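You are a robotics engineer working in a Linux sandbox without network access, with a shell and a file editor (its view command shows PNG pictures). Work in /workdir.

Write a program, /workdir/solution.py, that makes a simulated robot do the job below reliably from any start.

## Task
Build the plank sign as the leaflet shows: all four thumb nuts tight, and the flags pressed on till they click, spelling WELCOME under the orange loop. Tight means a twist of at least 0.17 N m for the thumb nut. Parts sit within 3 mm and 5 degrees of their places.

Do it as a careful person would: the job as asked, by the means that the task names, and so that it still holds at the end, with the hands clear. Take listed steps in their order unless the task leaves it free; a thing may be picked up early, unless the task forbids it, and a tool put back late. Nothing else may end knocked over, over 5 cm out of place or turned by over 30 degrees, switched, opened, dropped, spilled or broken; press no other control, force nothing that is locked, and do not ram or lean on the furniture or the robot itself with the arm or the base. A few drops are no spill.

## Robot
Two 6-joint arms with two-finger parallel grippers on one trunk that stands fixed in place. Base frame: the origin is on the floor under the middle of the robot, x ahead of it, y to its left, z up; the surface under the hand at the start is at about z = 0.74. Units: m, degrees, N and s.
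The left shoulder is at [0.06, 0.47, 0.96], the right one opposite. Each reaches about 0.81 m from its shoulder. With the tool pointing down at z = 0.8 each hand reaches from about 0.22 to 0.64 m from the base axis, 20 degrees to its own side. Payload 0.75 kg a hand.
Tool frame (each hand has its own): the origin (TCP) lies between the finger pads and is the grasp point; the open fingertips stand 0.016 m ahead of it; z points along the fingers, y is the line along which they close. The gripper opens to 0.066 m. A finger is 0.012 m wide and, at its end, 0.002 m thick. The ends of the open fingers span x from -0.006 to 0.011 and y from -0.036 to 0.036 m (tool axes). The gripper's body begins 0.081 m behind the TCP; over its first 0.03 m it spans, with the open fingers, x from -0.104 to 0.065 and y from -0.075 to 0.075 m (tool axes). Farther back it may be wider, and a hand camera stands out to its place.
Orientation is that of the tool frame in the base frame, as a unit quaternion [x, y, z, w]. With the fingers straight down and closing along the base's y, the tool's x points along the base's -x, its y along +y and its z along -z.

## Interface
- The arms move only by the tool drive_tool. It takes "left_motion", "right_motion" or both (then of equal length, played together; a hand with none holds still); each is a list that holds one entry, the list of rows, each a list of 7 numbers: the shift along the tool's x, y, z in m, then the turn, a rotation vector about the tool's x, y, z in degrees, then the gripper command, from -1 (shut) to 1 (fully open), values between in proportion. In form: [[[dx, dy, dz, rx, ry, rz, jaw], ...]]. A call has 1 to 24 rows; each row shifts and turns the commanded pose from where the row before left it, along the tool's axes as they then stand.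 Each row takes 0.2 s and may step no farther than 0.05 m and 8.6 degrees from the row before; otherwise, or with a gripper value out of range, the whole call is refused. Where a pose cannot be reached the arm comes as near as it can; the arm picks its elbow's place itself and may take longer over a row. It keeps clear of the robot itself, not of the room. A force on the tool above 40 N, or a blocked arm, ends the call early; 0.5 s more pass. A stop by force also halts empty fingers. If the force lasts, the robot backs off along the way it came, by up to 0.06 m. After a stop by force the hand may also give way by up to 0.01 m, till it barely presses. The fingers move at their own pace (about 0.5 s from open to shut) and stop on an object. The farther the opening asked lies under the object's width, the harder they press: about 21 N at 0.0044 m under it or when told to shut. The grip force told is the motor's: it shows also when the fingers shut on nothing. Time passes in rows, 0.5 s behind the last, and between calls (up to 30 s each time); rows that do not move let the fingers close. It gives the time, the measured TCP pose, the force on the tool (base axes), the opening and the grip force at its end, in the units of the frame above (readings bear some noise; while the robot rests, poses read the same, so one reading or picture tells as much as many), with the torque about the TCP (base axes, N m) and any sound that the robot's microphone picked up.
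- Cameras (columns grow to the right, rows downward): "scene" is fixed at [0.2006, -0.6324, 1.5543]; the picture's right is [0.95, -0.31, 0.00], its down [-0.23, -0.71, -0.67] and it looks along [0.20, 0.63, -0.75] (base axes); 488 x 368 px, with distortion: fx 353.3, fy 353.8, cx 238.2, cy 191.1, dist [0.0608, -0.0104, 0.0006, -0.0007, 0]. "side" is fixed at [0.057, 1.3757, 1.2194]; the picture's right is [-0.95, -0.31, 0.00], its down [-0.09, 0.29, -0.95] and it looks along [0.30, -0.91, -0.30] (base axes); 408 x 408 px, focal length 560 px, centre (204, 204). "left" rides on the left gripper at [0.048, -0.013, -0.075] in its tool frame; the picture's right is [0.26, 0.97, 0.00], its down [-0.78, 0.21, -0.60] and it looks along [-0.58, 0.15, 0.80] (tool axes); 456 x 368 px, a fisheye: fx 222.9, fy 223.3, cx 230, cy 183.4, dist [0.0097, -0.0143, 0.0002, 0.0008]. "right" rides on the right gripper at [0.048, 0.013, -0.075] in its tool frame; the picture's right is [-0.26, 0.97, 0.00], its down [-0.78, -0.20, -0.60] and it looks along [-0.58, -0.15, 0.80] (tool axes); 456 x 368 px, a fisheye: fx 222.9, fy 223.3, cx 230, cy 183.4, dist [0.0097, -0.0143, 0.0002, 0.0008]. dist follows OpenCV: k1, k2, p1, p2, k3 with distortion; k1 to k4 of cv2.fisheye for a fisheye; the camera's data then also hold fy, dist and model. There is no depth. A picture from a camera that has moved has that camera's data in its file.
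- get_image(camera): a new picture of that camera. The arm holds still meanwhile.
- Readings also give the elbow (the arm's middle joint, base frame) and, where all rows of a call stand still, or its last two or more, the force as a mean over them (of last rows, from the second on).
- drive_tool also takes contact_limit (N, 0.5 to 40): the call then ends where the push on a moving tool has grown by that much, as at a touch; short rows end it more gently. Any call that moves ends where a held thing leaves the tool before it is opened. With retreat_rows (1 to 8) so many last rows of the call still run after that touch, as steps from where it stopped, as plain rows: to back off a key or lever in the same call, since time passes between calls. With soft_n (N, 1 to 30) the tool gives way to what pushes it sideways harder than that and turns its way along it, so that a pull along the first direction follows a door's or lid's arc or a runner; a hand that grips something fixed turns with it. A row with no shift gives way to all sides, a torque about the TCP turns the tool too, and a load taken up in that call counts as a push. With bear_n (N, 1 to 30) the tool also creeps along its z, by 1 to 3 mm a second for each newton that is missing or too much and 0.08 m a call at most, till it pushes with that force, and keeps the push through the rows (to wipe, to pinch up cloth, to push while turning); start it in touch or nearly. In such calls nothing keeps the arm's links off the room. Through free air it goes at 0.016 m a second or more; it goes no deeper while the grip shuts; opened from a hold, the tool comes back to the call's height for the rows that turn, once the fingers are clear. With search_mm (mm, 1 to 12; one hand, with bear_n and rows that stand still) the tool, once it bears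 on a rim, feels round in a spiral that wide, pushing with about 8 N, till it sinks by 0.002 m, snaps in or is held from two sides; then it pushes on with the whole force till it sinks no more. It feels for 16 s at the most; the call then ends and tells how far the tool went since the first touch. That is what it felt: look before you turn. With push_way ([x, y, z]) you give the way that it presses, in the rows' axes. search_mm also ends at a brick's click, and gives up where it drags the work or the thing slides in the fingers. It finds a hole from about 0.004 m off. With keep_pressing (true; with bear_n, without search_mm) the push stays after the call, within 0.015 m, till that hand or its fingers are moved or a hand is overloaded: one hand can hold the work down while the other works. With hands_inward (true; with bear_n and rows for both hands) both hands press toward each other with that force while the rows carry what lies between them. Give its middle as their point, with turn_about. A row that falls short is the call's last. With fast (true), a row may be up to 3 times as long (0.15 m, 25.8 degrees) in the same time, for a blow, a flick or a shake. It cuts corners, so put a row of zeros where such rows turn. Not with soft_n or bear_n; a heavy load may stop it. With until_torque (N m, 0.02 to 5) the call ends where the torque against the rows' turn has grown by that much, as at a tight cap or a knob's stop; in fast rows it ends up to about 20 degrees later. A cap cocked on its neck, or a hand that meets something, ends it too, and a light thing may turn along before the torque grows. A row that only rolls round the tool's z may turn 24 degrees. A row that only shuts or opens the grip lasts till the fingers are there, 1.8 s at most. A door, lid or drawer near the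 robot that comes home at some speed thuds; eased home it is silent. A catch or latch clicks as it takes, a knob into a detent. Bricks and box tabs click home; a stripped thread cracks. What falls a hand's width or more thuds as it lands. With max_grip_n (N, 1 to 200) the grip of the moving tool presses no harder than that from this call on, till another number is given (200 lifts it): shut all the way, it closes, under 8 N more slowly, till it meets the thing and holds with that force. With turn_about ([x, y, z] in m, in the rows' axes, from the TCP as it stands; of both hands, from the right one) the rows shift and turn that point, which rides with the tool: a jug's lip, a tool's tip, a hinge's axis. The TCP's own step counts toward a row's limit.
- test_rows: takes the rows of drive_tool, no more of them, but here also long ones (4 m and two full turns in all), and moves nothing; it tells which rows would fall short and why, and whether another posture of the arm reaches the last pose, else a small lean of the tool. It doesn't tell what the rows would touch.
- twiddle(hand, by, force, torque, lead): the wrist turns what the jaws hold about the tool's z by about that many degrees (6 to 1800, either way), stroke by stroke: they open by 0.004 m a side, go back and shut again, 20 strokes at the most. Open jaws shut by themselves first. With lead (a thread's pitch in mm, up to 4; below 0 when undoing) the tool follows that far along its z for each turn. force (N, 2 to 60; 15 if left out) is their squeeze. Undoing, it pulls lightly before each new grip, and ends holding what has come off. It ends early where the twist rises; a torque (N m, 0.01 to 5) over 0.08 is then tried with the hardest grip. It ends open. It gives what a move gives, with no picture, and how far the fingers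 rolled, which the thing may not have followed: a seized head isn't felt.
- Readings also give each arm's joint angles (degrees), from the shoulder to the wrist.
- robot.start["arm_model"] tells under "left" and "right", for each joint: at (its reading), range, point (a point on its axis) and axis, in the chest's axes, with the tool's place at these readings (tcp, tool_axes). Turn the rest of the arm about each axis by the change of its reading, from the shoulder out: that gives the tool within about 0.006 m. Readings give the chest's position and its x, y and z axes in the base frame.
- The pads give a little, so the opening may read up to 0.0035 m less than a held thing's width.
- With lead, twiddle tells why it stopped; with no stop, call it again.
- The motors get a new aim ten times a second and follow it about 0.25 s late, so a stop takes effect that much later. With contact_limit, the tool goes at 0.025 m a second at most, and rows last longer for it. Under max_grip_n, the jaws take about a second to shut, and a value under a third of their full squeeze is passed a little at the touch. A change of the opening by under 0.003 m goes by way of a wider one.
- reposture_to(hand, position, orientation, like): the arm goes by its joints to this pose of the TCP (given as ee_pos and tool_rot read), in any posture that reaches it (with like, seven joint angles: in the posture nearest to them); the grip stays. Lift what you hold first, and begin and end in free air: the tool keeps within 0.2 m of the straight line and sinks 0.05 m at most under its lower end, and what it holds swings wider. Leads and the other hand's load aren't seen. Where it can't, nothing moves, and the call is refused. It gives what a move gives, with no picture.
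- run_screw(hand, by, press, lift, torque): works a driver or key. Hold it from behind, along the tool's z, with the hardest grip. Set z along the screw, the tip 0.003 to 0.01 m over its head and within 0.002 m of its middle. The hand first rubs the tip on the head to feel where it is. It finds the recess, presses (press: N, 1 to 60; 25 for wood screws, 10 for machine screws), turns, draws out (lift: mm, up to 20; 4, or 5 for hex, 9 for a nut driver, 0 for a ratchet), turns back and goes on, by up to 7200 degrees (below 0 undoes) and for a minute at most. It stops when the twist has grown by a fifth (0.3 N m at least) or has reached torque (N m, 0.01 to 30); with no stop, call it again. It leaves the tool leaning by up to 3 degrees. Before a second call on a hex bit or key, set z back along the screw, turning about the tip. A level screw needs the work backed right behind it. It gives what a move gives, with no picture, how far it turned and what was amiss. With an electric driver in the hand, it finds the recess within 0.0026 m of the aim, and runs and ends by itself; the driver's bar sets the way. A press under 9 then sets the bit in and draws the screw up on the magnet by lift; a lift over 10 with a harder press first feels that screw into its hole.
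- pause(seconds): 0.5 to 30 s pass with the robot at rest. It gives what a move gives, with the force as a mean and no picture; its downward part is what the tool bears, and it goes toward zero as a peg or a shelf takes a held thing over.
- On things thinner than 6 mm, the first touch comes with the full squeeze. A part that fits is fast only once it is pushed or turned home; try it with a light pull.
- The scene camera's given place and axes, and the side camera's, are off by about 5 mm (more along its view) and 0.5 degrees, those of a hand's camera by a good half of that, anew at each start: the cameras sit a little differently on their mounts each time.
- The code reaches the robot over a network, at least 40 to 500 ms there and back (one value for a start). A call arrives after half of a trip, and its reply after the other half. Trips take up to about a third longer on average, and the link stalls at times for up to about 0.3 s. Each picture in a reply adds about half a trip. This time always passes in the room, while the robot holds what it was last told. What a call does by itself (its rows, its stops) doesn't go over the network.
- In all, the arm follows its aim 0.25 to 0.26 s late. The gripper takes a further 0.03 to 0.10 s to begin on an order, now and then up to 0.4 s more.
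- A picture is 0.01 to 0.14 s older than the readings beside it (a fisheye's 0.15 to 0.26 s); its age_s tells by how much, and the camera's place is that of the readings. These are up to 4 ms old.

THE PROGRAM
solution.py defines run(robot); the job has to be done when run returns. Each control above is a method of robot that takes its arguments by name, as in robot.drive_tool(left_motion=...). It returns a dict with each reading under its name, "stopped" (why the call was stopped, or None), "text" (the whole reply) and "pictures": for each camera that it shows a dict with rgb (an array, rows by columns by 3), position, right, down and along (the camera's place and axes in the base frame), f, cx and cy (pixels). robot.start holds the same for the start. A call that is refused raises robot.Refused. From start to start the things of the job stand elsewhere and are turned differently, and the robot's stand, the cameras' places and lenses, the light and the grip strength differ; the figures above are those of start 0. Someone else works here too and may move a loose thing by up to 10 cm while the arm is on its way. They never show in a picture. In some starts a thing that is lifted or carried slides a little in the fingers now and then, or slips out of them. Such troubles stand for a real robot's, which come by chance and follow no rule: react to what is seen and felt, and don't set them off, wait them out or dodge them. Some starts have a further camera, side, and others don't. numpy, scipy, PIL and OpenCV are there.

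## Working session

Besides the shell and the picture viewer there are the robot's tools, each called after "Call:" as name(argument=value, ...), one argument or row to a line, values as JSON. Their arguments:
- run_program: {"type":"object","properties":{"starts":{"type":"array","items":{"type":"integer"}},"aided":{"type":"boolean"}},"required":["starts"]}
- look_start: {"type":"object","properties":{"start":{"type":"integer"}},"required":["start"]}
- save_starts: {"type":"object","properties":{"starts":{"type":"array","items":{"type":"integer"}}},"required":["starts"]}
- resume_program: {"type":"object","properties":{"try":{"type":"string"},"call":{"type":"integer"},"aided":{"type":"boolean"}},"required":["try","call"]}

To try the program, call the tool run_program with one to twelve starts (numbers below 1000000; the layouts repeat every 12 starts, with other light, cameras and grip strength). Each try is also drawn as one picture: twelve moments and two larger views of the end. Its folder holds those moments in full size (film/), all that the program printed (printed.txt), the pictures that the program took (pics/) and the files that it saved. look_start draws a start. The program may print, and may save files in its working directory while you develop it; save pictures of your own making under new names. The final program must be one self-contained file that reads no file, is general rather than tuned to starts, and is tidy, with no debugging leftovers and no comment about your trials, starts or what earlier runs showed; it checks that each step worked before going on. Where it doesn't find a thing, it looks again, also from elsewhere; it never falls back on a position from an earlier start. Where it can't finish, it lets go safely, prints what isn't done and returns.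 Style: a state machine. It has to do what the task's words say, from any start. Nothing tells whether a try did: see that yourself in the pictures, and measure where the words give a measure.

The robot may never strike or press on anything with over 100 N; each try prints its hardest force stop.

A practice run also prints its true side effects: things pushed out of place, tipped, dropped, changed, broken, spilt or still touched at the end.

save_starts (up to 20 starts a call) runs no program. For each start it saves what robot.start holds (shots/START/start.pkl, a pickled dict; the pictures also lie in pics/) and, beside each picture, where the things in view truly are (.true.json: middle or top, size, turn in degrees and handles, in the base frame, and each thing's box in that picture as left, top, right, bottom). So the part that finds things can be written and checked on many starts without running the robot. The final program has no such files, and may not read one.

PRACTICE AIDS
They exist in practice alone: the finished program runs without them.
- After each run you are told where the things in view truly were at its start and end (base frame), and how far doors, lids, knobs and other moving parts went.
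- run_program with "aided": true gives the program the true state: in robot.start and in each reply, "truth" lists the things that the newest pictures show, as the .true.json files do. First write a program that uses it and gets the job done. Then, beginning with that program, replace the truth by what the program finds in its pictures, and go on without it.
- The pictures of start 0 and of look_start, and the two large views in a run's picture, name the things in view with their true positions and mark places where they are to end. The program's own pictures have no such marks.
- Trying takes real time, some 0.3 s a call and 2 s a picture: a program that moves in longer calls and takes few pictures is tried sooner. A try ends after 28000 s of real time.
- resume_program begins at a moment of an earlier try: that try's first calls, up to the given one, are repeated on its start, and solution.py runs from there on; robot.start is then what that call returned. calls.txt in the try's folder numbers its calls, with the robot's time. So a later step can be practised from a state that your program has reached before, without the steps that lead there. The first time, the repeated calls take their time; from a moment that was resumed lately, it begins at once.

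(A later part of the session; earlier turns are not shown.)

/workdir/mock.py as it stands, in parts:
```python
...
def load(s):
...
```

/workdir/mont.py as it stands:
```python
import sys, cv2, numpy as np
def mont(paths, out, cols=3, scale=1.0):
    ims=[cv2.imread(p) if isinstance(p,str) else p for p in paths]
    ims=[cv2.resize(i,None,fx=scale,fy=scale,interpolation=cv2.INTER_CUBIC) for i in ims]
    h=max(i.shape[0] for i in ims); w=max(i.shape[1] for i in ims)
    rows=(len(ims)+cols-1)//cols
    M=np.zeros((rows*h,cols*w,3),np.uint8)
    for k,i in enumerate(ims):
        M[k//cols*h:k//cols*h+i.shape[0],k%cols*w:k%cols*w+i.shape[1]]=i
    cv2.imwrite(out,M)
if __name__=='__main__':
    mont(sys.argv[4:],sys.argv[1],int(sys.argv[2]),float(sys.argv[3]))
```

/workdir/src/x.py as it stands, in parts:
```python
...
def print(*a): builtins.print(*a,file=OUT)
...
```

Call:
run_program(
  starts=[1,3,5,6],
  aided=true,
)

```text
start 1: the program ran to its end; ended at 1670 s after 1129 calls; force stops 0; side effects: we mid is still touched; picture: runs/022_start1/film.png
truly, at the start (base frame, m): sign backing board middle [0.481, 0.013, 0.758], turned -89.0 degrees; purple plank middle [0.454, 0.286, 0.76], turned 0.0 degrees; black plank middle [0.463, 0.354, 0.764], turned 0.0 degrees; green plank middle [0.454, 0.218, 0.76], turned 0.0 degrees; end strap middle [0.38, 0.417, 0.758], turned -90.0 degrees; end strap middle [0.54, 0.416, 0.758], turned -90.0 degrees; thumb nut middle [0.645, -0.102, 0.746], turned -152.0 degrees; thumb nut middle [0.296, 0.044, 0.746], turned 8.0 degrees; thumb nut middle [0.349, -0.314, 0.75], turned -152.0 degrees; thumb nut middle [0.413, -0.313, 0.75], turned -58.0 degrees; orange letter flag middle [0.555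, -0.402, 0.75], turned -13.0 degrees; cream letter flag middle [0.486, -0.41, 0.75], turned -64.0 degrees; purple letter flag middle [0.503, -0.326, 0.75], turned -139.0 degrees; green letter flag middle [0.327, -0.238, 0.75], turned 144.0 degrees; yellow letter flag middle [0.613, -0.159, 0.746], turned -121.0 degrees; pink letter flag middle [0.309, -0.048, 0.746], turned 111.0 degrees
truly, at the end (base frame, m): sign backing board middle [0.351, -0.007, 0.758], turned -93.0 degrees; purple plank middle [0.361, 0.014, 0.765], turned 91.0 degrees; black plank middle [0.308, 0.004, 0.78], turned -90.0 degrees; green plank middle [0.454, 0.218, 0.76], turned 0.0 degrees; end strap middle [0.38, 0.417, 0.758], turned -90.0 degrees; end strap middle [0.54, 0.416, 0.758], turned -90.0 degrees; thumb nut middle [0.645, -0.102, 0.746], turned -152.0 degrees; thumb nut middle [0.443, -0.243, 0.75], turned 10.0 degrees; thumb nut middle [0.35, -0.313, 0.75], turned -152.0 degrees; thumb nut middle [0.414, -0.312, 0.75], turned -58.0 degrees; orange letter flag middle [0.556, -0.401, 0.75], turned -13.0 degrees; cream letter flag middle [0.487, -0.409, 0.75], turned -64.0 degrees; purple letter flag middle [0.504, -0.326, 0.75], turned -139.0 degrees; green letter flag middle [0.328, -0.237, 0.75], turned 144.0 degrees; yellow letter flag middle [0.613, -0.159, 0.746], turned -121.0 degrees; pink letter flag middle [0.384, -0.262, 0.75], turned 135.0 degrees
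setbacks 2 todo 15

start 3: the program ran to its end; ended at 1172 s after 687 calls; force stops 0; side effects: we strap is still touched; picture: runs/022_start3/film.png
truly, at the start (base frame, m): sign backing board middle [0.495, 0.099, 0.758], turned -93.0 degrees; purple plank middle [0.438, 0.389, 0.76], turned -3.0 degrees; black plank middle [0.455, 0.589, 0.748], turned 0.0 degrees; green plank middle [0.435, 0.321, 0.76], turned -3.0 degrees; end strap middle [0.368, 0.522, 0.758], turned -93.0 degrees; end strap middle [0.528, 0.515, 0.758], turned -93.0 degrees; thumb nut middle [0.539, -0.344, 0.746], turned 10.0 degrees; thumb nut middle [0.37, -0.033, 0.746], turned -125.0 degrees; thumb nut middle [0.493, -0.25, 0.75], turned -90.0 degrees; thumb nut middle [0.355, 0.124, 0.746], turned -136.0 degrees; orange letter flag middle [0.264, -0.167, 0.746], turned 161.0 degrees; cream letter flag middle [0.312, -0.428, 0.746], turned -24.0 degrees; purple letter flag middle [0.635, -0.262, 0.746], turned 85.0 degrees; green letter flag middle [0.416, -0.402, 0.746], turned -129.0 degrees; yellow letter flag middle [0.377, -0.299, 0.75], turned 30.0 degrees; pink letter flag middle [0.339, 0.039, 0.746], turned 122.0 degrees
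truly, at the end (base frame, m): sign backing board middle [0.397, 0.073, 0.758], turned -89.0 degrees; purple plank middle [0.418, 0.072, 0.758], turned 91.0 degrees; black plank middle [0.377, 0.063, 0.762], turned -89.0 degrees; green plank middle [0.334, 0.072, 0.758], turned 91.0 degrees; end strap middle [0.368, 0.522, 0.758], turned -93.0 degrees; end strap middle [0.376, 0.217, 0.785], turned -88.0 degrees; thumb nut middle [0.539, -0.344, 0.746], turned 10.0 degrees; thumb nut middle [0.399, -0.123, 0.75], turned -84.0 degrees; thumb nut middle [0.493, -0.25, 0.75], turned -90.0 degrees; thumb nut middle [0.266, -0.127, 0.746], turned -139.0 degrees; orange letter flag middle [0.264, -0.167, 0.746], turned 161.0 degrees; cream letter flag middle [0.312, -0.428, 0.746], turned -24.0 degrees; purple letter flag middle [0.635, -0.262, 0.746], turned 85.0 degrees; green letter flag middle [0.416, -0.402, 0.746], turned -129.0 degrees; yellow letter flag middle [0.377, -0.299, 0.75], turned 30.0 degrees; pink letter flag middle [0.341, -0.142, 0.75], turned 131.0 degrees
setbacks 2 todo 13

start 5: the program ran to its end; ended at 1179 s after 714 calls; force stops 0; side effects: we nut is still touched; picture: runs/022_start5/film.png
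truly, at the start (base frame, m): sign backing board middle [0.481, 0.051, 0.758], turned 43.0 degrees; purple plank middle [0.473, 0.361, 0.76], turned 5.0 degrees; black plank middle [0.475, 0.43, 0.764], turned 5.0 degrees; green plank middle [0.479, 0.293, 0.76], turned 5.0 degrees; end strap middle [0.386, 0.483, 0.758], turned -85.0 degrees; end strap middle [0.545, 0.499, 0.758], turned -85.0 degrees; thumb nut middle [0.375, -0.347, 0.75], turned -66.0 degrees; thumb nut middle [0.556, -0.319, 0.75], turned -139.0 degrees; thumb nut middle [0.317, -0.22, 0.75], turned -58.0 degrees; thumb nut middle [0.397, -0.184, 0.75], turned 9.0 degrees; orange letter flag middle [0.446, -0.464, 0.746], turned -48.0 degrees; cream letter flag middle [0.45, -0.341, 0.75], turned -168.0 degrees; purple letter flag middle [0.468, -0.185, 0.75], turned 10.0 degrees; green letter flag middle [0.264, -0.157, 0.746], turned -154.0 degrees; yellow letter flag middle [0.483, -0.277, 0.75], turned -93.0 degrees; pink letter flag middle [0.304, -0.395, 0.746], turned -104.0 degrees
truly, at the end (base frame, m): sign backing board middle [0.338, 0.071, 0.758], turned 80.0 degrees; purple plank middle [0.317, 0.076, 0.758], turned 80.0 degrees; black plank middle [0.359, 0.077, 0.762], turned 80.0 degrees; green plank middle [0.4, 0.061, 0.758], turned 80.0 degrees; end strap middle [0.384, 0.209, 0.764], turned -100.0 degrees; end strap middle [0.333, -0.073, 0.764], turned 80.0 degrees; thumb nut middle [0.375, -0.347, 0.75], turned -66.0 degrees; thumb nut middle [0.556, -0.319, 0.75], turned -139.0 degrees; thumb nut middle [0.317, -0.22, 0.75], turned -58.0 degrees; thumb nut middle [0.376, -0.081, 0.786], turned -78.0 degrees; orange letter flag middle [0.446, -0.464, 0.746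], turned -48.0 degrees; cream letter flag middle [0.45, -0.341, 0.75], turned -168.0 degrees; purple letter flag middle [0.468, -0.185, 0.75], turned 10.0 degrees; green letter flag middle [0.264, -0.157, 0.746], turned -154.0 degrees; yellow letter flag middle [0.483, -0.277, 0.75], turned -93.0 degrees; pink letter flag middle [0.304, -0.395, 0.746], turned -104.0 degrees
setbacks 2 todo 11

start 6: the program ran to its end; ended at 500 s after 291 calls; force stops 0; side effects: we back is still touched; picture: runs/022_start6/film.png
truly, at the start (base frame, m): sign backing board middle [0.498, 0.11, 0.758], turned -91.0 degrees; purple plank middle [0.449, 0.406, 0.76], turned -5.0 degrees; black plank middle [0.463, 0.474, 0.764], turned -5.0 degrees; green plank middle [0.443, 0.339, 0.76], turned -5.0 degrees; end strap middle [0.384, 0.542, 0.758], turned -95.0 degrees; end strap middle [0.544, 0.529, 0.758], turned -95.0 degrees; thumb nut middle [0.386, -0.062, 0.746], turned 180.0 degrees; thumb nut middle [0.267, -0.364, 0.746], turned -16.0 degrees; thumb nut middle [0.348, 0.097, 0.746], turned 151.0 degrees; thumb nut middle [0.308, -0.053, 0.746], turned -70.0 degrees; orange letter flag middle [0.456, -0.26, 0.75], turned -63.0 degrees; cream letter flag middle [0.353, -0.153, 0.75], turned -86.0 degrees; purple letter flag middle [0.5, -0.188, 0.75], turned 145.0 degrees; green letter flag middle [0.387, -0.247, 0.75], turned 26.0 degrees; yellow letter flag middle [0.638, -0.089, 0.746], turned -44.0 degrees; pink letter flag middle [0.425, -0.397, 0.746], turned -29.0 degrees
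truly, at the end (base frame, m): sign backing board middle [0.332, 0.4, 0.805], turned -174.0 degrees; purple plank middle [0.334, 0.379, 0.804], turned 6.0 degrees; black plank middle [0.323, 0.42, 0.811], turned -174.0 degrees; green plank middle [0.444, 0.339, 0.76], turned -5.0 degrees; end strap middle [0.384, 0.542, 0.758], turned -95.0 degrees; end strap middle [0.544, 0.529, 0.758], turned -95.0 degrees; thumb nut middle [0.437, -0.125, 0.75], turned 179.0 degrees; thumb nut middle [0.267, -0.364, 0.746], turned -16.0 degrees; thumb nut middle [0.477, -0.124, 0.75], turned -161.0 degrees; thumb nut middle [0.4, -0.123, 0.75], turned -71.0 degrees; orange letter flag middle [0.46, -0.258, 0.75], turned -63.0 degrees; cream letter flag middle [0.357, -0.15, 0.75], turned -86.0 degrees; purple letter flag middle [0.503, -0.186, 0.75], turned 145.0 degrees; green letter flag middle [0.391, -0.244, 0.75], turned 26.0 degrees; yellow letter flag middle [0.638, -0.089, 0.746], turned -44.0 degrees; pink letter flag middle [0.425, -0.397, 0.746], turned -29.0 degrees
setbacks 2 todo 15
```

```bash
cd /workdir; sed -n '1,400p' runs/022_start6/out.txt | cut -c1-230
```

```text
0 t=0 SURVEY
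    bo m0.96 C m1.00 L m0.99 E m1.00 W m0.98 M m0.98 pu m0.97 O m0.90 E m0.93 gr m0.96 bl m0.93 st m0.97 nu m0.96 nu m0.98 st m0.95 nu m0.91 nu m0.93 cpu 77
42 t=61 CHOOSE
42 t=61 MAKE_WAY
42 t=61 FETCH nut right tilt 0 open 16 cost 4.2 from [301.9 -53.0 753.3] to [390.6 -122.9 757.0] relay
  44 look nut m0.83/29 mv[-0.3 0.9 0.5 -0.0] err[-6.4 1.0 1.3 0.0] F[0.4 1.4 4.0]
  48 look nut m0.80/30 mv[-0.3 -0.4 0.3 -0.0] err[-6.8 0.6 1.5 0.0] F[7.2 12.7 -5.9]
      shut 22.2 of 24.8 F[0.8 2.7 5.5]
50 t=102 RELAY
54 t=109 CHOOSE
54 t=109 MAKE_WAY
54 t=109 FETCH nut right tilt 0 open 16 cost 4.2 from [379.4 -61.5 753.2] to [430.6 -122.9 757.0] relay
  56 look nut m0.93/29 mv[-0.0 0.9 0.7 0.0] err[-6.7 1.4 1.4 0.0] F[-3.6 -4.7 2.0]
  60 look nut m0.84/30 mv[0.2 0.3 0.6 0.0] err[-6.5 1.7 2.0 0.0] F[-0.8 -0.3 -7.5]
      shut 24.0 of 24.8 F[0.5 0.4 0.1]
66 t=129 RELAY
70 t=136 CHOOSE
70 t=136 MAKE_WAY
70 t=136 FETCH nut right tilt 24 open 16 cost 6.0 from [341.3 97.9 753.0] to [470.6 -122.9 757.0] relay
  72 look nut m0.94/31 mv[-0.1 0.6 0.9 -0.0] err[-6.8 1.5 1.4 0.0] F[0.6 1.6 4.6]
  79 look nut m0.97/31 mv[0.4 -0.0 0.1 0.0] err[-6.3 1.4 1.5 0.0] F[4.5 9.9 -2.5]
      shut 22.5 of 24.8 F[0.9 2.3 0.0]
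84 t=157 RELAY
88 t=166 CHOOSE
88 t=166 MAKE_WAY
88 t=166 DRAG left [470.5 111.8 -90.8] -> [410.6 119.5 -69.1]
  91 look board m0.94/163 mv[-0.2 0.1 -0.8 -0.3] err[-7.3 1.6 -1.0 -0.1] F[-8.6 5.1 0.7]
  95 look board m0.91/154 mv[1.4 -0.2 -0.3 0.2] err[-5.8 1.3 -1.3 0.2] F[0.8 -0.7 -6.5]
      shut 5.0 of 6.0 F[10.4 -6.1 -1.4]
  105 look board m0.85/132 mv[-2.3 -2.5 1.0 -1.4] err[-7.3 0.5 0.5 0.3] F[1.8 -1.7 -7.0]
105 t=194 CHOOSE
105 t=194 MAKE_WAY
105 t=194 DRAG right [409.3 115.8 -70.7] -> [363.4 90.5 -89.3]
  108 look board m0.98/205 mv[2.1 3.4 -3.2 0.1] err[-5.3 3.9 -2.7 0.4] F[-9.1 -11.2 2.0]
  112 look board m0.98/233 mv[-0.8 -0.2 1.4 0.1] err[-6.0 3.7 -1.3 0.6] F[11.1 13.9 -5.3]
      shut 5.0 of 6.0 F[-0.8 -0.2 5.2]
  120 look board m0.99/230 mv[-0.7 -0.4 1.4 0.7] err[-4.9 2.2 -2.3 0.1] F[0.4 -0.8 -7.8]
120 t=221 CHOOSE
120 t=221 FETCH purple plank left tilt 0 open 16 cost 0.2 from [440.3 408.8 763.9] to [406.5 89.6 760.2] mount
  123 look purple m1.00/141 mv[2.5 0.5 -0.6 -0.0] err[-6.2 3.4 -0.7 0.7] F[-8.0 2.3 2.9]
  128 look purple m1.00/135 mv[0.9 -0.0 1.1 -0.0] err[-5.3 3.4 0.5 0.6] F[2.6 -1.3 -5.9]
      shut 39.8 of 41.0 F[0.8 -0.7 -1.6]
133 t=238 PRESENT
  137 look board m0.92/146 mv[-2.3 0.3 1.4 -0.1] err[-7.2 2.4 -0.9 -0.0] F[0.3 -1.0 3.2] || purple m0.98/180 err[-1.4 0.2 0.1 0.4] trueoff[-0.6 0.5 45.0 -1.0] tilt 1
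      gaps [-2.0 2.1 48.3] [-2.1 -0.7 41.8] hand [0.6 0.5 0.9 -0.5 0.3 0.5] w39.8
137 t=247 THREAD
  140 look board m0.93/139 mv[0.3 -0.3 0.2 0.0] err[-6.9 2.1 -0.7 -0.0] F[-6.7 6.9 3.0] || purple m0.99/184 err[-0.8 -0.4 0.3 -0.1] trueoff[-3.6 -0.4 28.0 0.0] tilt 2
      gaps [-4.3 -0.6 34.2] [-4.6 -1.0 22.4] hand [1.3 0.4 0.7 -0.4 0.5 0.5] w39.8
  147 look board m0.91/142 mv[0.1 0.6 0.5 0.0] err[-6.9 2.7 -0.2 -0.0] F[1.4 -0.9 -6.0] || purple m0.98/185 err[-1.1 0.3 -0.1 -0.1] trueoff[0.4 -0.5 31.0 0.0] tilt 2
      gaps [-0.6 0.1 35.5] [-0.8 -0.5 26.4] hand [0.8 0.4 0.7 -0.8 0.5 0.5] w39.8
  156 look board m0.94/129 mv[-2.7 3.3 -0.2 0.6] err[-7.6 3.0 -0.5 0.5] F[1.2 -2.4 0.8] || purple m1.00/186 err[-0.2 0.6 -0.6 -0.3] trueoff[0.4 -0.5 13.0 0.0] tilt 1
      gaps [0.2 0.9 16.1] [0.1 -0.7 8.7] hand [0.4 0.4 0.5 0.1 1.6 0.0] w39.8
156 t=289 LOWER
158 t=292 VERIFY
  162 look board m0.89/166 mv[0.9 -2.8 0.9 -0.2] err[-6.7 0.2 0.4 0.4] F[10.7 -12.7 -4.3] || purple m0.98/199 err[-0.2 0.2 -0.9 -0.2] trueoff[-0.6 -0.5 0.0 0.0] tilt 0
done: purple plank
162 t=295 CHOOSE
162 t=295 FETCH black plank left tilt 0 open 16 cost 5.0 from [445.2 477.0 763.9] to [400.4 190.8 770.5] relay
  165 look black  m0.94/192 mv[1.0 0.6 0.5 -0.1] err[-8.3 2.9 0.1 0.6] F[-8.2 -0.2 1.9]
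  175 look black  m0.96/183 mv[0.1 0.2 0.1 -0.0] err[-8.2 3.1 0.2 0.6] F[0.0 -0.8 -5.3]
      shut 39.8 of 41.0 F[7.3 0.5 1.0]
185 t=328 RELAY
188 t=335 CHOOSE
188 t=335 FETCH black plank left tilt 0 open 16 cost 0.4 from [400.4 190.8 770.5] to [360.8 89.9 762.4] mount
  191 look black  m0.98/185 mv[0.8 -2.3 -1.1 -0.6] err[-6.3 1.7 -0.9 -0.2] F[7.1 -7.1 -4.7]
  195 look black  m0.99/183 mv[-0.5 -0.2 0.6 0.0] err[-6.8 1.5 -0.3 -0.1] F[0.8 0.0 -8.0]
      shut 39.8 of 41.0 F[-3.0 2.8 4.0]
199 t=353 PRESENT
  205 look board m0.91/160 mv[-0.1 -0.9 -0.3 -0.1] err[-6.7 -0.8 0.1 0.2] F[1.1 -0.7 3.0] || black  m0.98/237 err[-2.4 -0.4 -0.6 0.1] trueoff[0.1 -0.7 43.3 0.0] tilt 0
      gaps [-2.3 -1.2 43.5] [-2.3 -0.8 42.0] hand [-0.2 0.6 0.1 1.2 -0.5 -0.0] w39.8
205 t=369 THREAD
  208 look board m0.94/147 mv[-0.4 0.9 -0.2 0.0] err[-7.1 0.2 -0.1 0.3] F[-8.0 9.3 1.2] || black  m0.96/246 err[-1.3 0.1 -0.4 0.0] trueoff[1.1 0.3 21.3 0.0] tilt 2
      gaps [-0.1 0.3 25.8] [-0.2 0.4 16.0] hand [-0.1 0.5 -0.3 1.8 -0.4 -0.1] w39.8
  218 look board m0.92/146 mv[0.0 -0.2 0.4 0.0] err[-7.1 -0.0 0.3 0.3] F[2.2 -2.4 -5.9] || black  m0.98/244 err[-1.9 -0.1 0.4 -0.1] trueoff[0.1 -0.7 20.3 0.0] tilt 2
      gaps [-1.7 -0.4 25.3] [-1.8 -1.1 16.0] hand [0.2 0.3 -0.6 1.4 -0.4 -0.0] w39.8
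  223 look board m0.89/146 mv[-0.2 -0.0 -0.5 -0.0] err[-7.3 -0.1 -0.2 0.3] F[8.2 -11.1 -5.4] || black  m0.97/245 err[-1.7 0.8 -0.7 0.0] trueoff[0.1 -0.7 22.3 0.0] tilt 2
      gaps [-1.5 0.2 26.2] [-1.6 0.2 17.0] hand [-0.2 0.5 -0.2 1.6 -0.5 -0.0] w39.8
  231 look board m0.92/147 mv[0.3 0.1 0.1 -0.0] err[-7.0 0.0 -0.1 0.3] F[0.2 -1.3 2.5] || black  m0.98/244 err[-2.1 0.3 -0.2 -0.0] trueoff[1.1 -0.7 22.3 0.0] tilt 2
      gaps [-0.9 -0.2 26.3] [-1.0 -0.4 18.0] hand [-0.1 0.5 -0.2 1.4 -0.5 0.0] w39.8
  240 look board m0.92/153 mv[-1.2 0.9 0.2 0.1] err[-7.2 -0.1 0.1 0.3] F[0.3 -0.5 5.0] || black  m0.97/248 err[-1.4 0.2 -0.2 -0.1] trueoff[0.1 -0.7 3.3 0.0] tilt 2
      gaps [-1.3 -0.3 5.3] [-1.3 -0.7 0.8] hand [-0.1 0.5 -0.3 1.2 1.0 -0.1] w39.8
240 t=424 LOWER
242 t=427 VERIFY
  246 look board m0.70/186 mv[6.8 15.1 1.8 -0.5] err[-11.4 12.0 1.9 -0.2] F[11.1 -13.6 -12.5] || black  m0.31/275 err[1.3 -0.4 -29.6 0.4] trueoff[0.1 -1.7 29.3 0.0] tilt 12
verify: the black plank is not in its place
246 t=431 RECOVER
   >250 heard: thud | 
250 t=440 SURVEY
    bo m0.49 pu m0.38 L m1.00 W m1.00 C m0.98 M m1.00 E m0.99 E m0.95 O m0.90 st m0.97 gr m0.91 st m0.96 nu m0.93 nu m0.92 nu m0.91 nu m0.89 cpu 42
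291 t=500 CHOOSE
choose: the black plank is not to be seen
291 t=500 RECOVER
```

```bash
cd /workdir && python3 mont.py v/a.png 1 0.8 runs/022_start6/o0240.jpg runs/022_start6/o0246.jpg; cat > lg.py <<'E'
import pickle,sys,numpy as np
np.set_printoptions(precision=1,suppress=True,linewidth=200)
for f in sys.argv[1:]:
    print(f)
    for l in pickle.load(open(f,'rb')):
        r=l['reply']
        if l['kind']=='get_image': print(' pic',l['args']['camera']); continue
        h='left' if 'left_motion' in l['args'] else 'right'; rows=np.array(l['args'][h+'_motion'][0])
        print(' ',h,len(rows),'sum',rows[:,:3].sum(0)*1e3,rows[:,3:6].sum(0),'jaw %.2f'%rows[-1,6],'pos',np.array(r[h+'_ee_pos'])*1e3,'w%.1f'%(r[h+'_width']*1e3),'g',r[h+'_gripper_force'],'F',r[h+'_contact_force'],r['stopped'] or '')
E
python3 lg.py runs/022_start6/l0205_thread.pkl runs/022_start6/l0240* runs/022_start6/l0242* runs/022_start6/l0246* | tail -22
```

```text
  left 5 sum [0.  0.2 5.7] [-0.1 -0.1  0. ] jaw -1.00 pos [365.1  85.9 787.6] w39.8 g 20.8 F [-0.8, 1.3, 3.5] 
  left 24 sum [-2.  -2.6  2. ] [ 0.8 -0.6  0. ] jaw -1.00 pos [366.   87.5 785.2] w39.8 g 20.8 F [-7.1, 7.0, 2.0] 
  left 24 sum [5.3 3.7 1.8] [-1.   1.4  0.2] jaw -1.00 pos [365.5  86.2 781.7] w39.8 g 21.2 F [0.6, 1.2, 3.6] 
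  left 24 sum [-4.  -0.6  2.2] [ 0.2 -1.1 -0.2] jaw -1.00 pos [365.2  86.6 780.1] w39.8 g 20.8 F [-1.8, 2.3, 3.0] 
  left 24 sum [-1.3  2.   1.9] [-0.5 -0.4  0.4] jaw -1.00 pos [363.   88.1 778.9] w39.8 g 21.3 F [2.4, -1.8, 2.3] 
  left 24 sum [ 2.  -5.8  1.9] [ 1.6  0.6 -0.7] jaw -1.00 pos [364.4  86.9 775.9] w39.8 g 21.1 F [-4.7, 5.1, 6.4] 
  left 24 sum [0.  3.9 1.9] [-1.1 -0.   0.4] jaw -1.00 pos [364.   86.5 774.1] w39.8 g 21.3 F [0.3, -0.5, 5.0] 
 pic left
 pic right
runs/022_start6/l0240_lower.pkl
  left 3 sum [  2.7  -1.5 -14.3] [1.5 1.2 0.1] jaw -1.00 pos [364.   86.6 774.1] w39.8 g 20.9 F [9.6, -12.1, -8.9] 
  left 1 sum [0. 0. 0.] [0. 0. 0.] jaw 0.60 pos [361.5  85.4 774.2] w52.5 g 0.1 F [8.2, -11.3, -7.9] 
runs/022_start6/l0242_verify.pkl
  left 4 sum [  1.7  -3.  -24.9] [ 0.3  0.2 -0.1] jaw 0.60 pos [361.6  88.6 790.1] w52.7 g 0.3 F [1.9, -3.0, -13.3] 
  left 8 sum [ -2.8   2.4 -12. ] [ 0.9  0.6 -0.1] jaw 1.00 pos [362.1  90.2 804.8] w65.8 g 0.0 F [11.1, -13.6, -12.5] 
 pic left
 pic right
runs/022_start6/l0246_recover.pkl
  left 1 sum [0. 0. 0.] [0. 0. 0.] jaw 1.00 pos [362.1  90.2 805.2] w65.8 g 0.1 F [9.5, -12.3, -11.0] 
  left 19 sum [-201.7  263.5 -151.9] [-2.4 -1.8 90.6] jaw 1.00 pos [306.9 450.9 973.9] w65.8 g 0.1 F [10.1, -1.4, -5.6] 
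  right 1 sum [0. 0. 0.] [0. 0. 0.] jaw -0.54 pos [ 384.  -151.3  846.5] w15.2 g 0.1 F [-3.0, -1.9, -0.5] 
  right 11 sum [  80.9 -305.8 -136. ] [1.3 0.  0.5] jaw -0.54 pos [ 301.3 -455.8  982.4] w15.2 g 0.1 F [8.3, 1.0, 1.0] 
```

View /workdir/v/a.png

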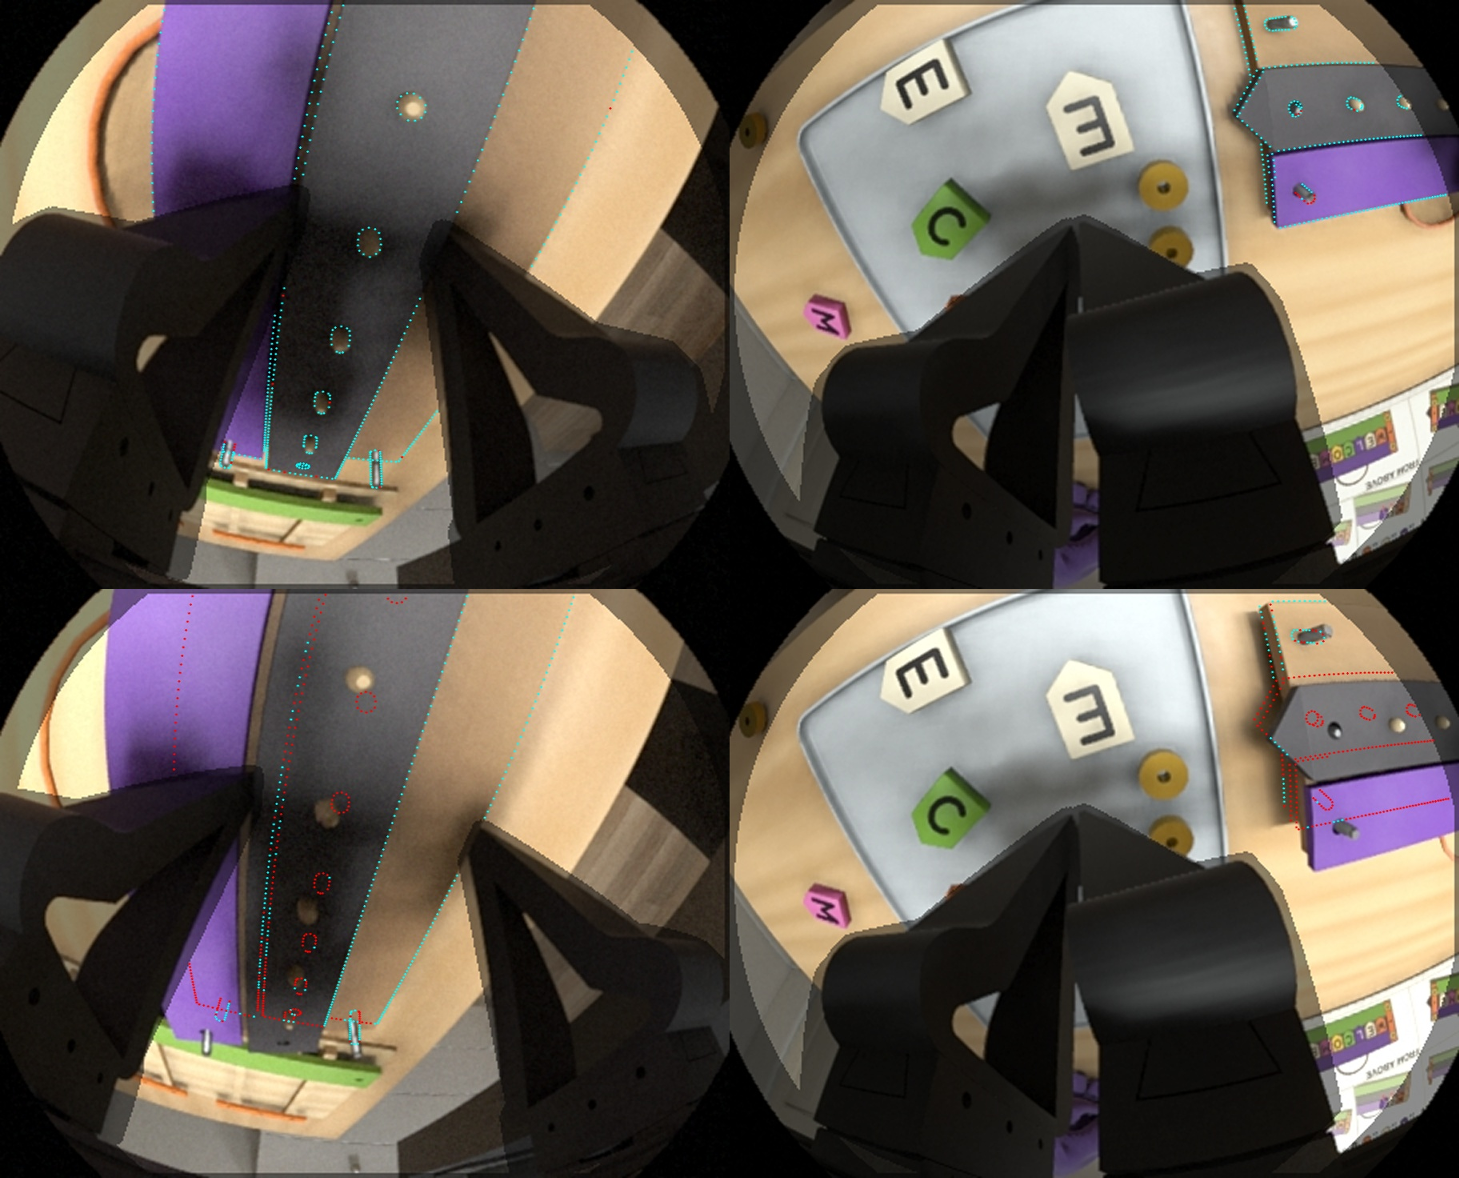

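```bash
cd /workdir && cat > sm.sh <<'E'
#!/bin/bash
# summary of a run's out.txt: states and troubles
for d in "$@"; do echo "== $d"; grep -vE '^ +([0-9]+ look|gaps|shut|roll)|CHOOSE|MAKE_WAY' $d/out.txt | sed -E 's/ t=[0-9]+//; s/ open.*(mount|relay)/ \1/; s/ +bo m.*cpu/ cpu/; s/(DRAG [a-z]+).*/\1/' | cut -c1-110 | tr '\n' ';' ; echo; done
E
chmod +x sm.sh; ./sm.sh runs/022_start{1,3,5}
```

```text
== runs/022_start1
0 SURVEY; cpu 76;42 FETCH M right tilt 0 relay;55 RELAY;59 FETCH nut right tilt 8 relay;75 RELAY;81 DRAG right;98 DRAG left;115 FETCH purple plank left tilt 0 mount;126 PRESENT;130 THREAD;thread: the purple plank does not go on;446 RECOVER;457 SURVEY; cpu 61;498 DRAG left;519 FETCH purple plank left tilt 8 mount;541 PRESENT;545 THREAD;890 LOWER;892 VERIFY;done: purple plank;896 FETCH black plank left tilt 0 mount;920 PRESENT;926 THREAD;thread: the board is not where it was;1129 RECOVER;
== runs/022_start3
0 SURVEY; cpu 80;42 FETCH M right tilt 8 relay;fetch: the M is not where it was;44 RECOVER;47 SURVEY; cpu 69;88 FETCH M right tilt 0 relay;101 RELAY;104 FETCH nut left tilt 24 relay;112 RELAY;121 FETCH nut right tilt 0 relay;131 RELAY;134 DRAG left;149 DRAG right;168 FETCH purple plank left tilt 0 mount;201 PRESENT;205 THREAD;271 LOWER;273 VERIFY;done: purple plank;277 FETCH black plank left tilt 0 mount;320 PRESENT;325 THREAD;367 LOWER;369 VERIFY;done: black plank;373 FETCH green plank left tilt 0 mount;392 PRESENT;396 THREAD;487 LOWER;489 VERIFY;done: green plank;493 FETCH strap left tilt 0 mount;536 PRESENT;538 THREAD;thread: the strap does not go on;687 RECOVER;
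== runs/022_start5
0 SURVEY; cpu 80;42 DRAG left;62 DRAG left;77 FETCH purple plank left tilt 0 mount;99 PRESENT;   >100  | stopped in row 10 (left hand): the held thing left the tool; the commanded pose is now the measured;present: stopped in row 10 (left hand): the held thing left the tool; the commanded pose is now the measured o;100 RECOVER;104 SURVEY; cpu 88;145 FETCH purple plank left tilt 0 mount;155 PRESENT;159 THREAD;333 LOWER;335 VERIFY;done: purple plank;339 FETCH black plank left tilt 0 mount;349 PRESENT;353 THREAD;400 LOWER;402 VERIFY;done: black plank;406 FETCH green plank left tilt 0 mount;416 PRESENT;420 THREAD;436 LOWER;438 VERIFY;done: green plank;442 FETCH strap left tilt 16 mount;455 PRESENT;458 THREAD;546 LOWER;548 VERIFY;done: strap;551 FETCH strap left tilt 0 mount;574 PRESENT;576 THREAD;594 LOWER;596 VERIFY;done: strap;599 FETCH nut right tilt 0 mount;607 PRESENT;610 THREAD;thread: the nut does not go on;714 RECOVER;
```

```bash
cd /workdir && seg(){ awk -v a=$2 -v b=$3 '{n=($1+0>0)?$1+0:n} n>=a&&n<=b' runs/$1/out.txt; }; seg 022_start1 115 260 | sed -E 's/look board m([0-9.]+)[^|]*F/\1 F/' | cut -c1-170
```

```text
  115 1.00 F[-0.7 0.9 -7.4]
115 t=224 CHOOSE
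115 t=224 FETCH purple plank left tilt 0 open 16 cost 0.9 from [453.6 287.1 764.3] to [371.7 -1.5 762.7] mount
  117 look purple m1.00/140 mv[3.1 0.8 -0.3 0.0] err[2.7 1.9 -0.0 -0.2] F[-9.1 4.0 1.9]
  121 look purple m1.00/136 mv[0.4 0.4 0.4 -0.1] err[3.1 2.3 0.4 -0.3] F[7.3 -3.0 -6.6]
      shut 39.6 of 41.0 F[11.2 -5.2 0.6]
126 t=239 PRESENT
  130 0.66 F[1.9 -2.4 3.3] || purple m0.99/189 err[-4.3 9.7 -5.9 2.1] trueoff[6.6 1.6 45.0 0.0] tilt 1
      gaps [2.2 16.7 39.0] [2.4 5.9 39.2] hand [-2.1 0.3 1.0 -0.2 0.6 -0.1] w39.6
130 t=248 THREAD
  133 0.59 F[2.8 -3.7 3.0] || purple m0.99/187 err[3.2 11.0 -5.4 0.9] trueoff[3.8 -9.4 34.0 -2.0] tilt 3
      gaps [6.8 -1.1 21.7] [7.1 4.4 35.4] hand [-1.8 0.3 1.0 -0.5 0.5 -0.0] w39.6
  143 0.56 F[12.7 -19.7 -4.0] || purple m0.98/181 err[11.8 15.5 -2.2 0.9] trueoff[-4.2 -12.6 33.0 -1.0] tilt 2
      gaps [7.6 2.7 25.6] [7.8 3.2 36.0] hand [-1.2 0.2 1.0 -0.4 1.2 -0.0] w39.6
  153 0.58 F[12.3 -18.2 -4.8] || purple m0.99/177 err[19.0 14.9 -2.7 -0.8] trueoff[-11.1 -14.7 29.0 -1.0] tilt 2
      gaps [7.7 -4.4 21.7] [8.0 4.9 31.0] hand [-0.8 0.2 0.9 -0.5 1.5 -0.0] w39.6
  163 0.53 F[7.8 -12.4 -2.8] || purple m0.98/173 err[24.0 12.6 -4.5 -1.1] trueoff[-18.1 -14.8 31.0 1.0] tilt 2
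      gaps [5.8 -2.5 21.2] [6.0 -1.9 31.8] hand [-1.2 0.3 1.0 -0.4 1.5 -0.0] w39.6
  173 0.62 F[7.4 -11.2 -4.0] || purple m0.98/170 err[31.4 16.0 -1.2 -0.9] trueoff[-23.2 -12.9 33.0 1.0] tilt 2
      gaps [8.2 3.2 26.3] [8.4 3.1 37.3] hand [-1.1 0.3 1.1 -0.4 1.5 -0.0] w39.6
  182 0.59 F[-3.5 6.7 3.8] || purple m1.00/175 err[31.7 13.5 -2.3 -2.4] trueoff[-27.2 -13.0 13.0 2.0] tilt 5
      gaps [3.8 -0.6 -3.6] [5.2 1.7 25.0] hand [0.2 0.4 1.4 -0.1 -0.3 0.1] w39.6
  193 0.65 F[10.7 -15.1 -5.7] || purple m0.99/173 err[37.9 17.9 0.4 -2.2] trueoff[-31.1 -14.0 18.0 2.0] tilt 2
      gaps [6.5 3.3 10.1] [7.0 4.4 26.7] hand [0.8 0.5 1.4 -0.0 -1.2 0.1] w39.6
  203 0.64 F[9.2 -13.3 -4.4] || purple m0.98/170 err[35.5 17.2 -0.7 -1.4] trueoff[-37.1 -18.1 17.0 2.0] tilt 3
      gaps [-1.9 0.4 6.7] [-1.3 -2.4 25.9] hand [0.9 0.4 1.4 -0.1 -2.5 0.1] w39.6
  213 0.61 F[10.2 -15.5 -4.4] || purple m0.99/171 err[41.1 18.8 -0.1 -1.9] trueoff[-34.0 -19.1 17.0 1.0] tilt 3
      gaps [6.6 -2.6 6.6] [7.4 2.0 27.2] hand [1.7 0.4 1.4 -0.0 -3.8 0.2] w39.6
  223 0.66 F[7.5 -12.4 -4.3] || purple m0.99/168 err[38.7 18.4 0.0 -1.5] trueoff[-40.0 -19.2 17.0 2.0] tilt 2
      gaps [-1.6 0.4 8.8] [-1.1 -2.0 25.3] hand [1.7 0.4 1.4 -0.0 -3.9 0.2] w39.6
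  228 0.58 F[-0.3 0.3 4.4] || purple m0.98/161 err[32.6 18.5 -0.4 -2.2] trueoff[-41.1 -17.9 8.0 3.0] tilt 3
      gaps [-8.8 2.6 -0.8] [-8.3 -1.4 16.0] hand [2.0 0.4 1.2 -0.0 -4.6 0.2] w39.6
  231 0.55 F[0.5 -2.2 -7.4] || purple m0.98/170 err[41.4 22.1 1.5 -2.4] trueoff[-36.2 -15.8 28.0 3.0] tilt 2
      gaps [5.0 7.8 23.7] [5.3 4.9 35.2] hand [1.7 0.5 1.4 -0.0 -4.2 0.2] w39.6
  241 0.59 F[5.3 -6.9 -3.2] || purple m0.99/167 err[38.3 20.2 -0.8 -2.5] trueoff[-39.0 -20.9 27.0 2.0] tilt 2
      gaps [-0.9 -2.0 18.8] [-0.5 0.6 33.6] hand [1.5 0.4 1.3 -0.1 -4.1 0.1] w39.6
  251 0.52 F[7.8 -11.4 -4.8] || purple m0.99/169 err[33.5 18.3 -3.0 -3.4] trueoff[-36.0 -20.8 29.0 3.0] tilt 1
      gaps [-2.6 -3.5 20.8] [-2.4 -1.4 31.2] hand [1.1 0.5 1.5 -0.3 -4.1 0.1] w39.6
  256 0.57 F[3.6 -2.7 -4.5] || purple m0.99/170 err[17.9 20.1 -1.4 -1.9] trueoff[-33.1 -18.7 34.0 3.0] tilt 1
      gaps [-15.2 4.1 31.3] [-15.1 -1.2 33.9] hand [-0.2 0.2 0.6 -0.2 -3.6 -0.1] w39.6
```

```bash
cd /workdir && cat > seg.sh <<'E'
#!/bin/bash
awk -v a=$2 -v b=$3 '{n=($1+0>0)?$1+0:n} n>=a&&n<=b' runs/$1/out.txt
E
chmod +x seg.sh; python3 mont.py v/a.png 1 1 runs/022_start1/o0130.jpg runs/022_start1/o0133.jpg
```

```text
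(no output)
```

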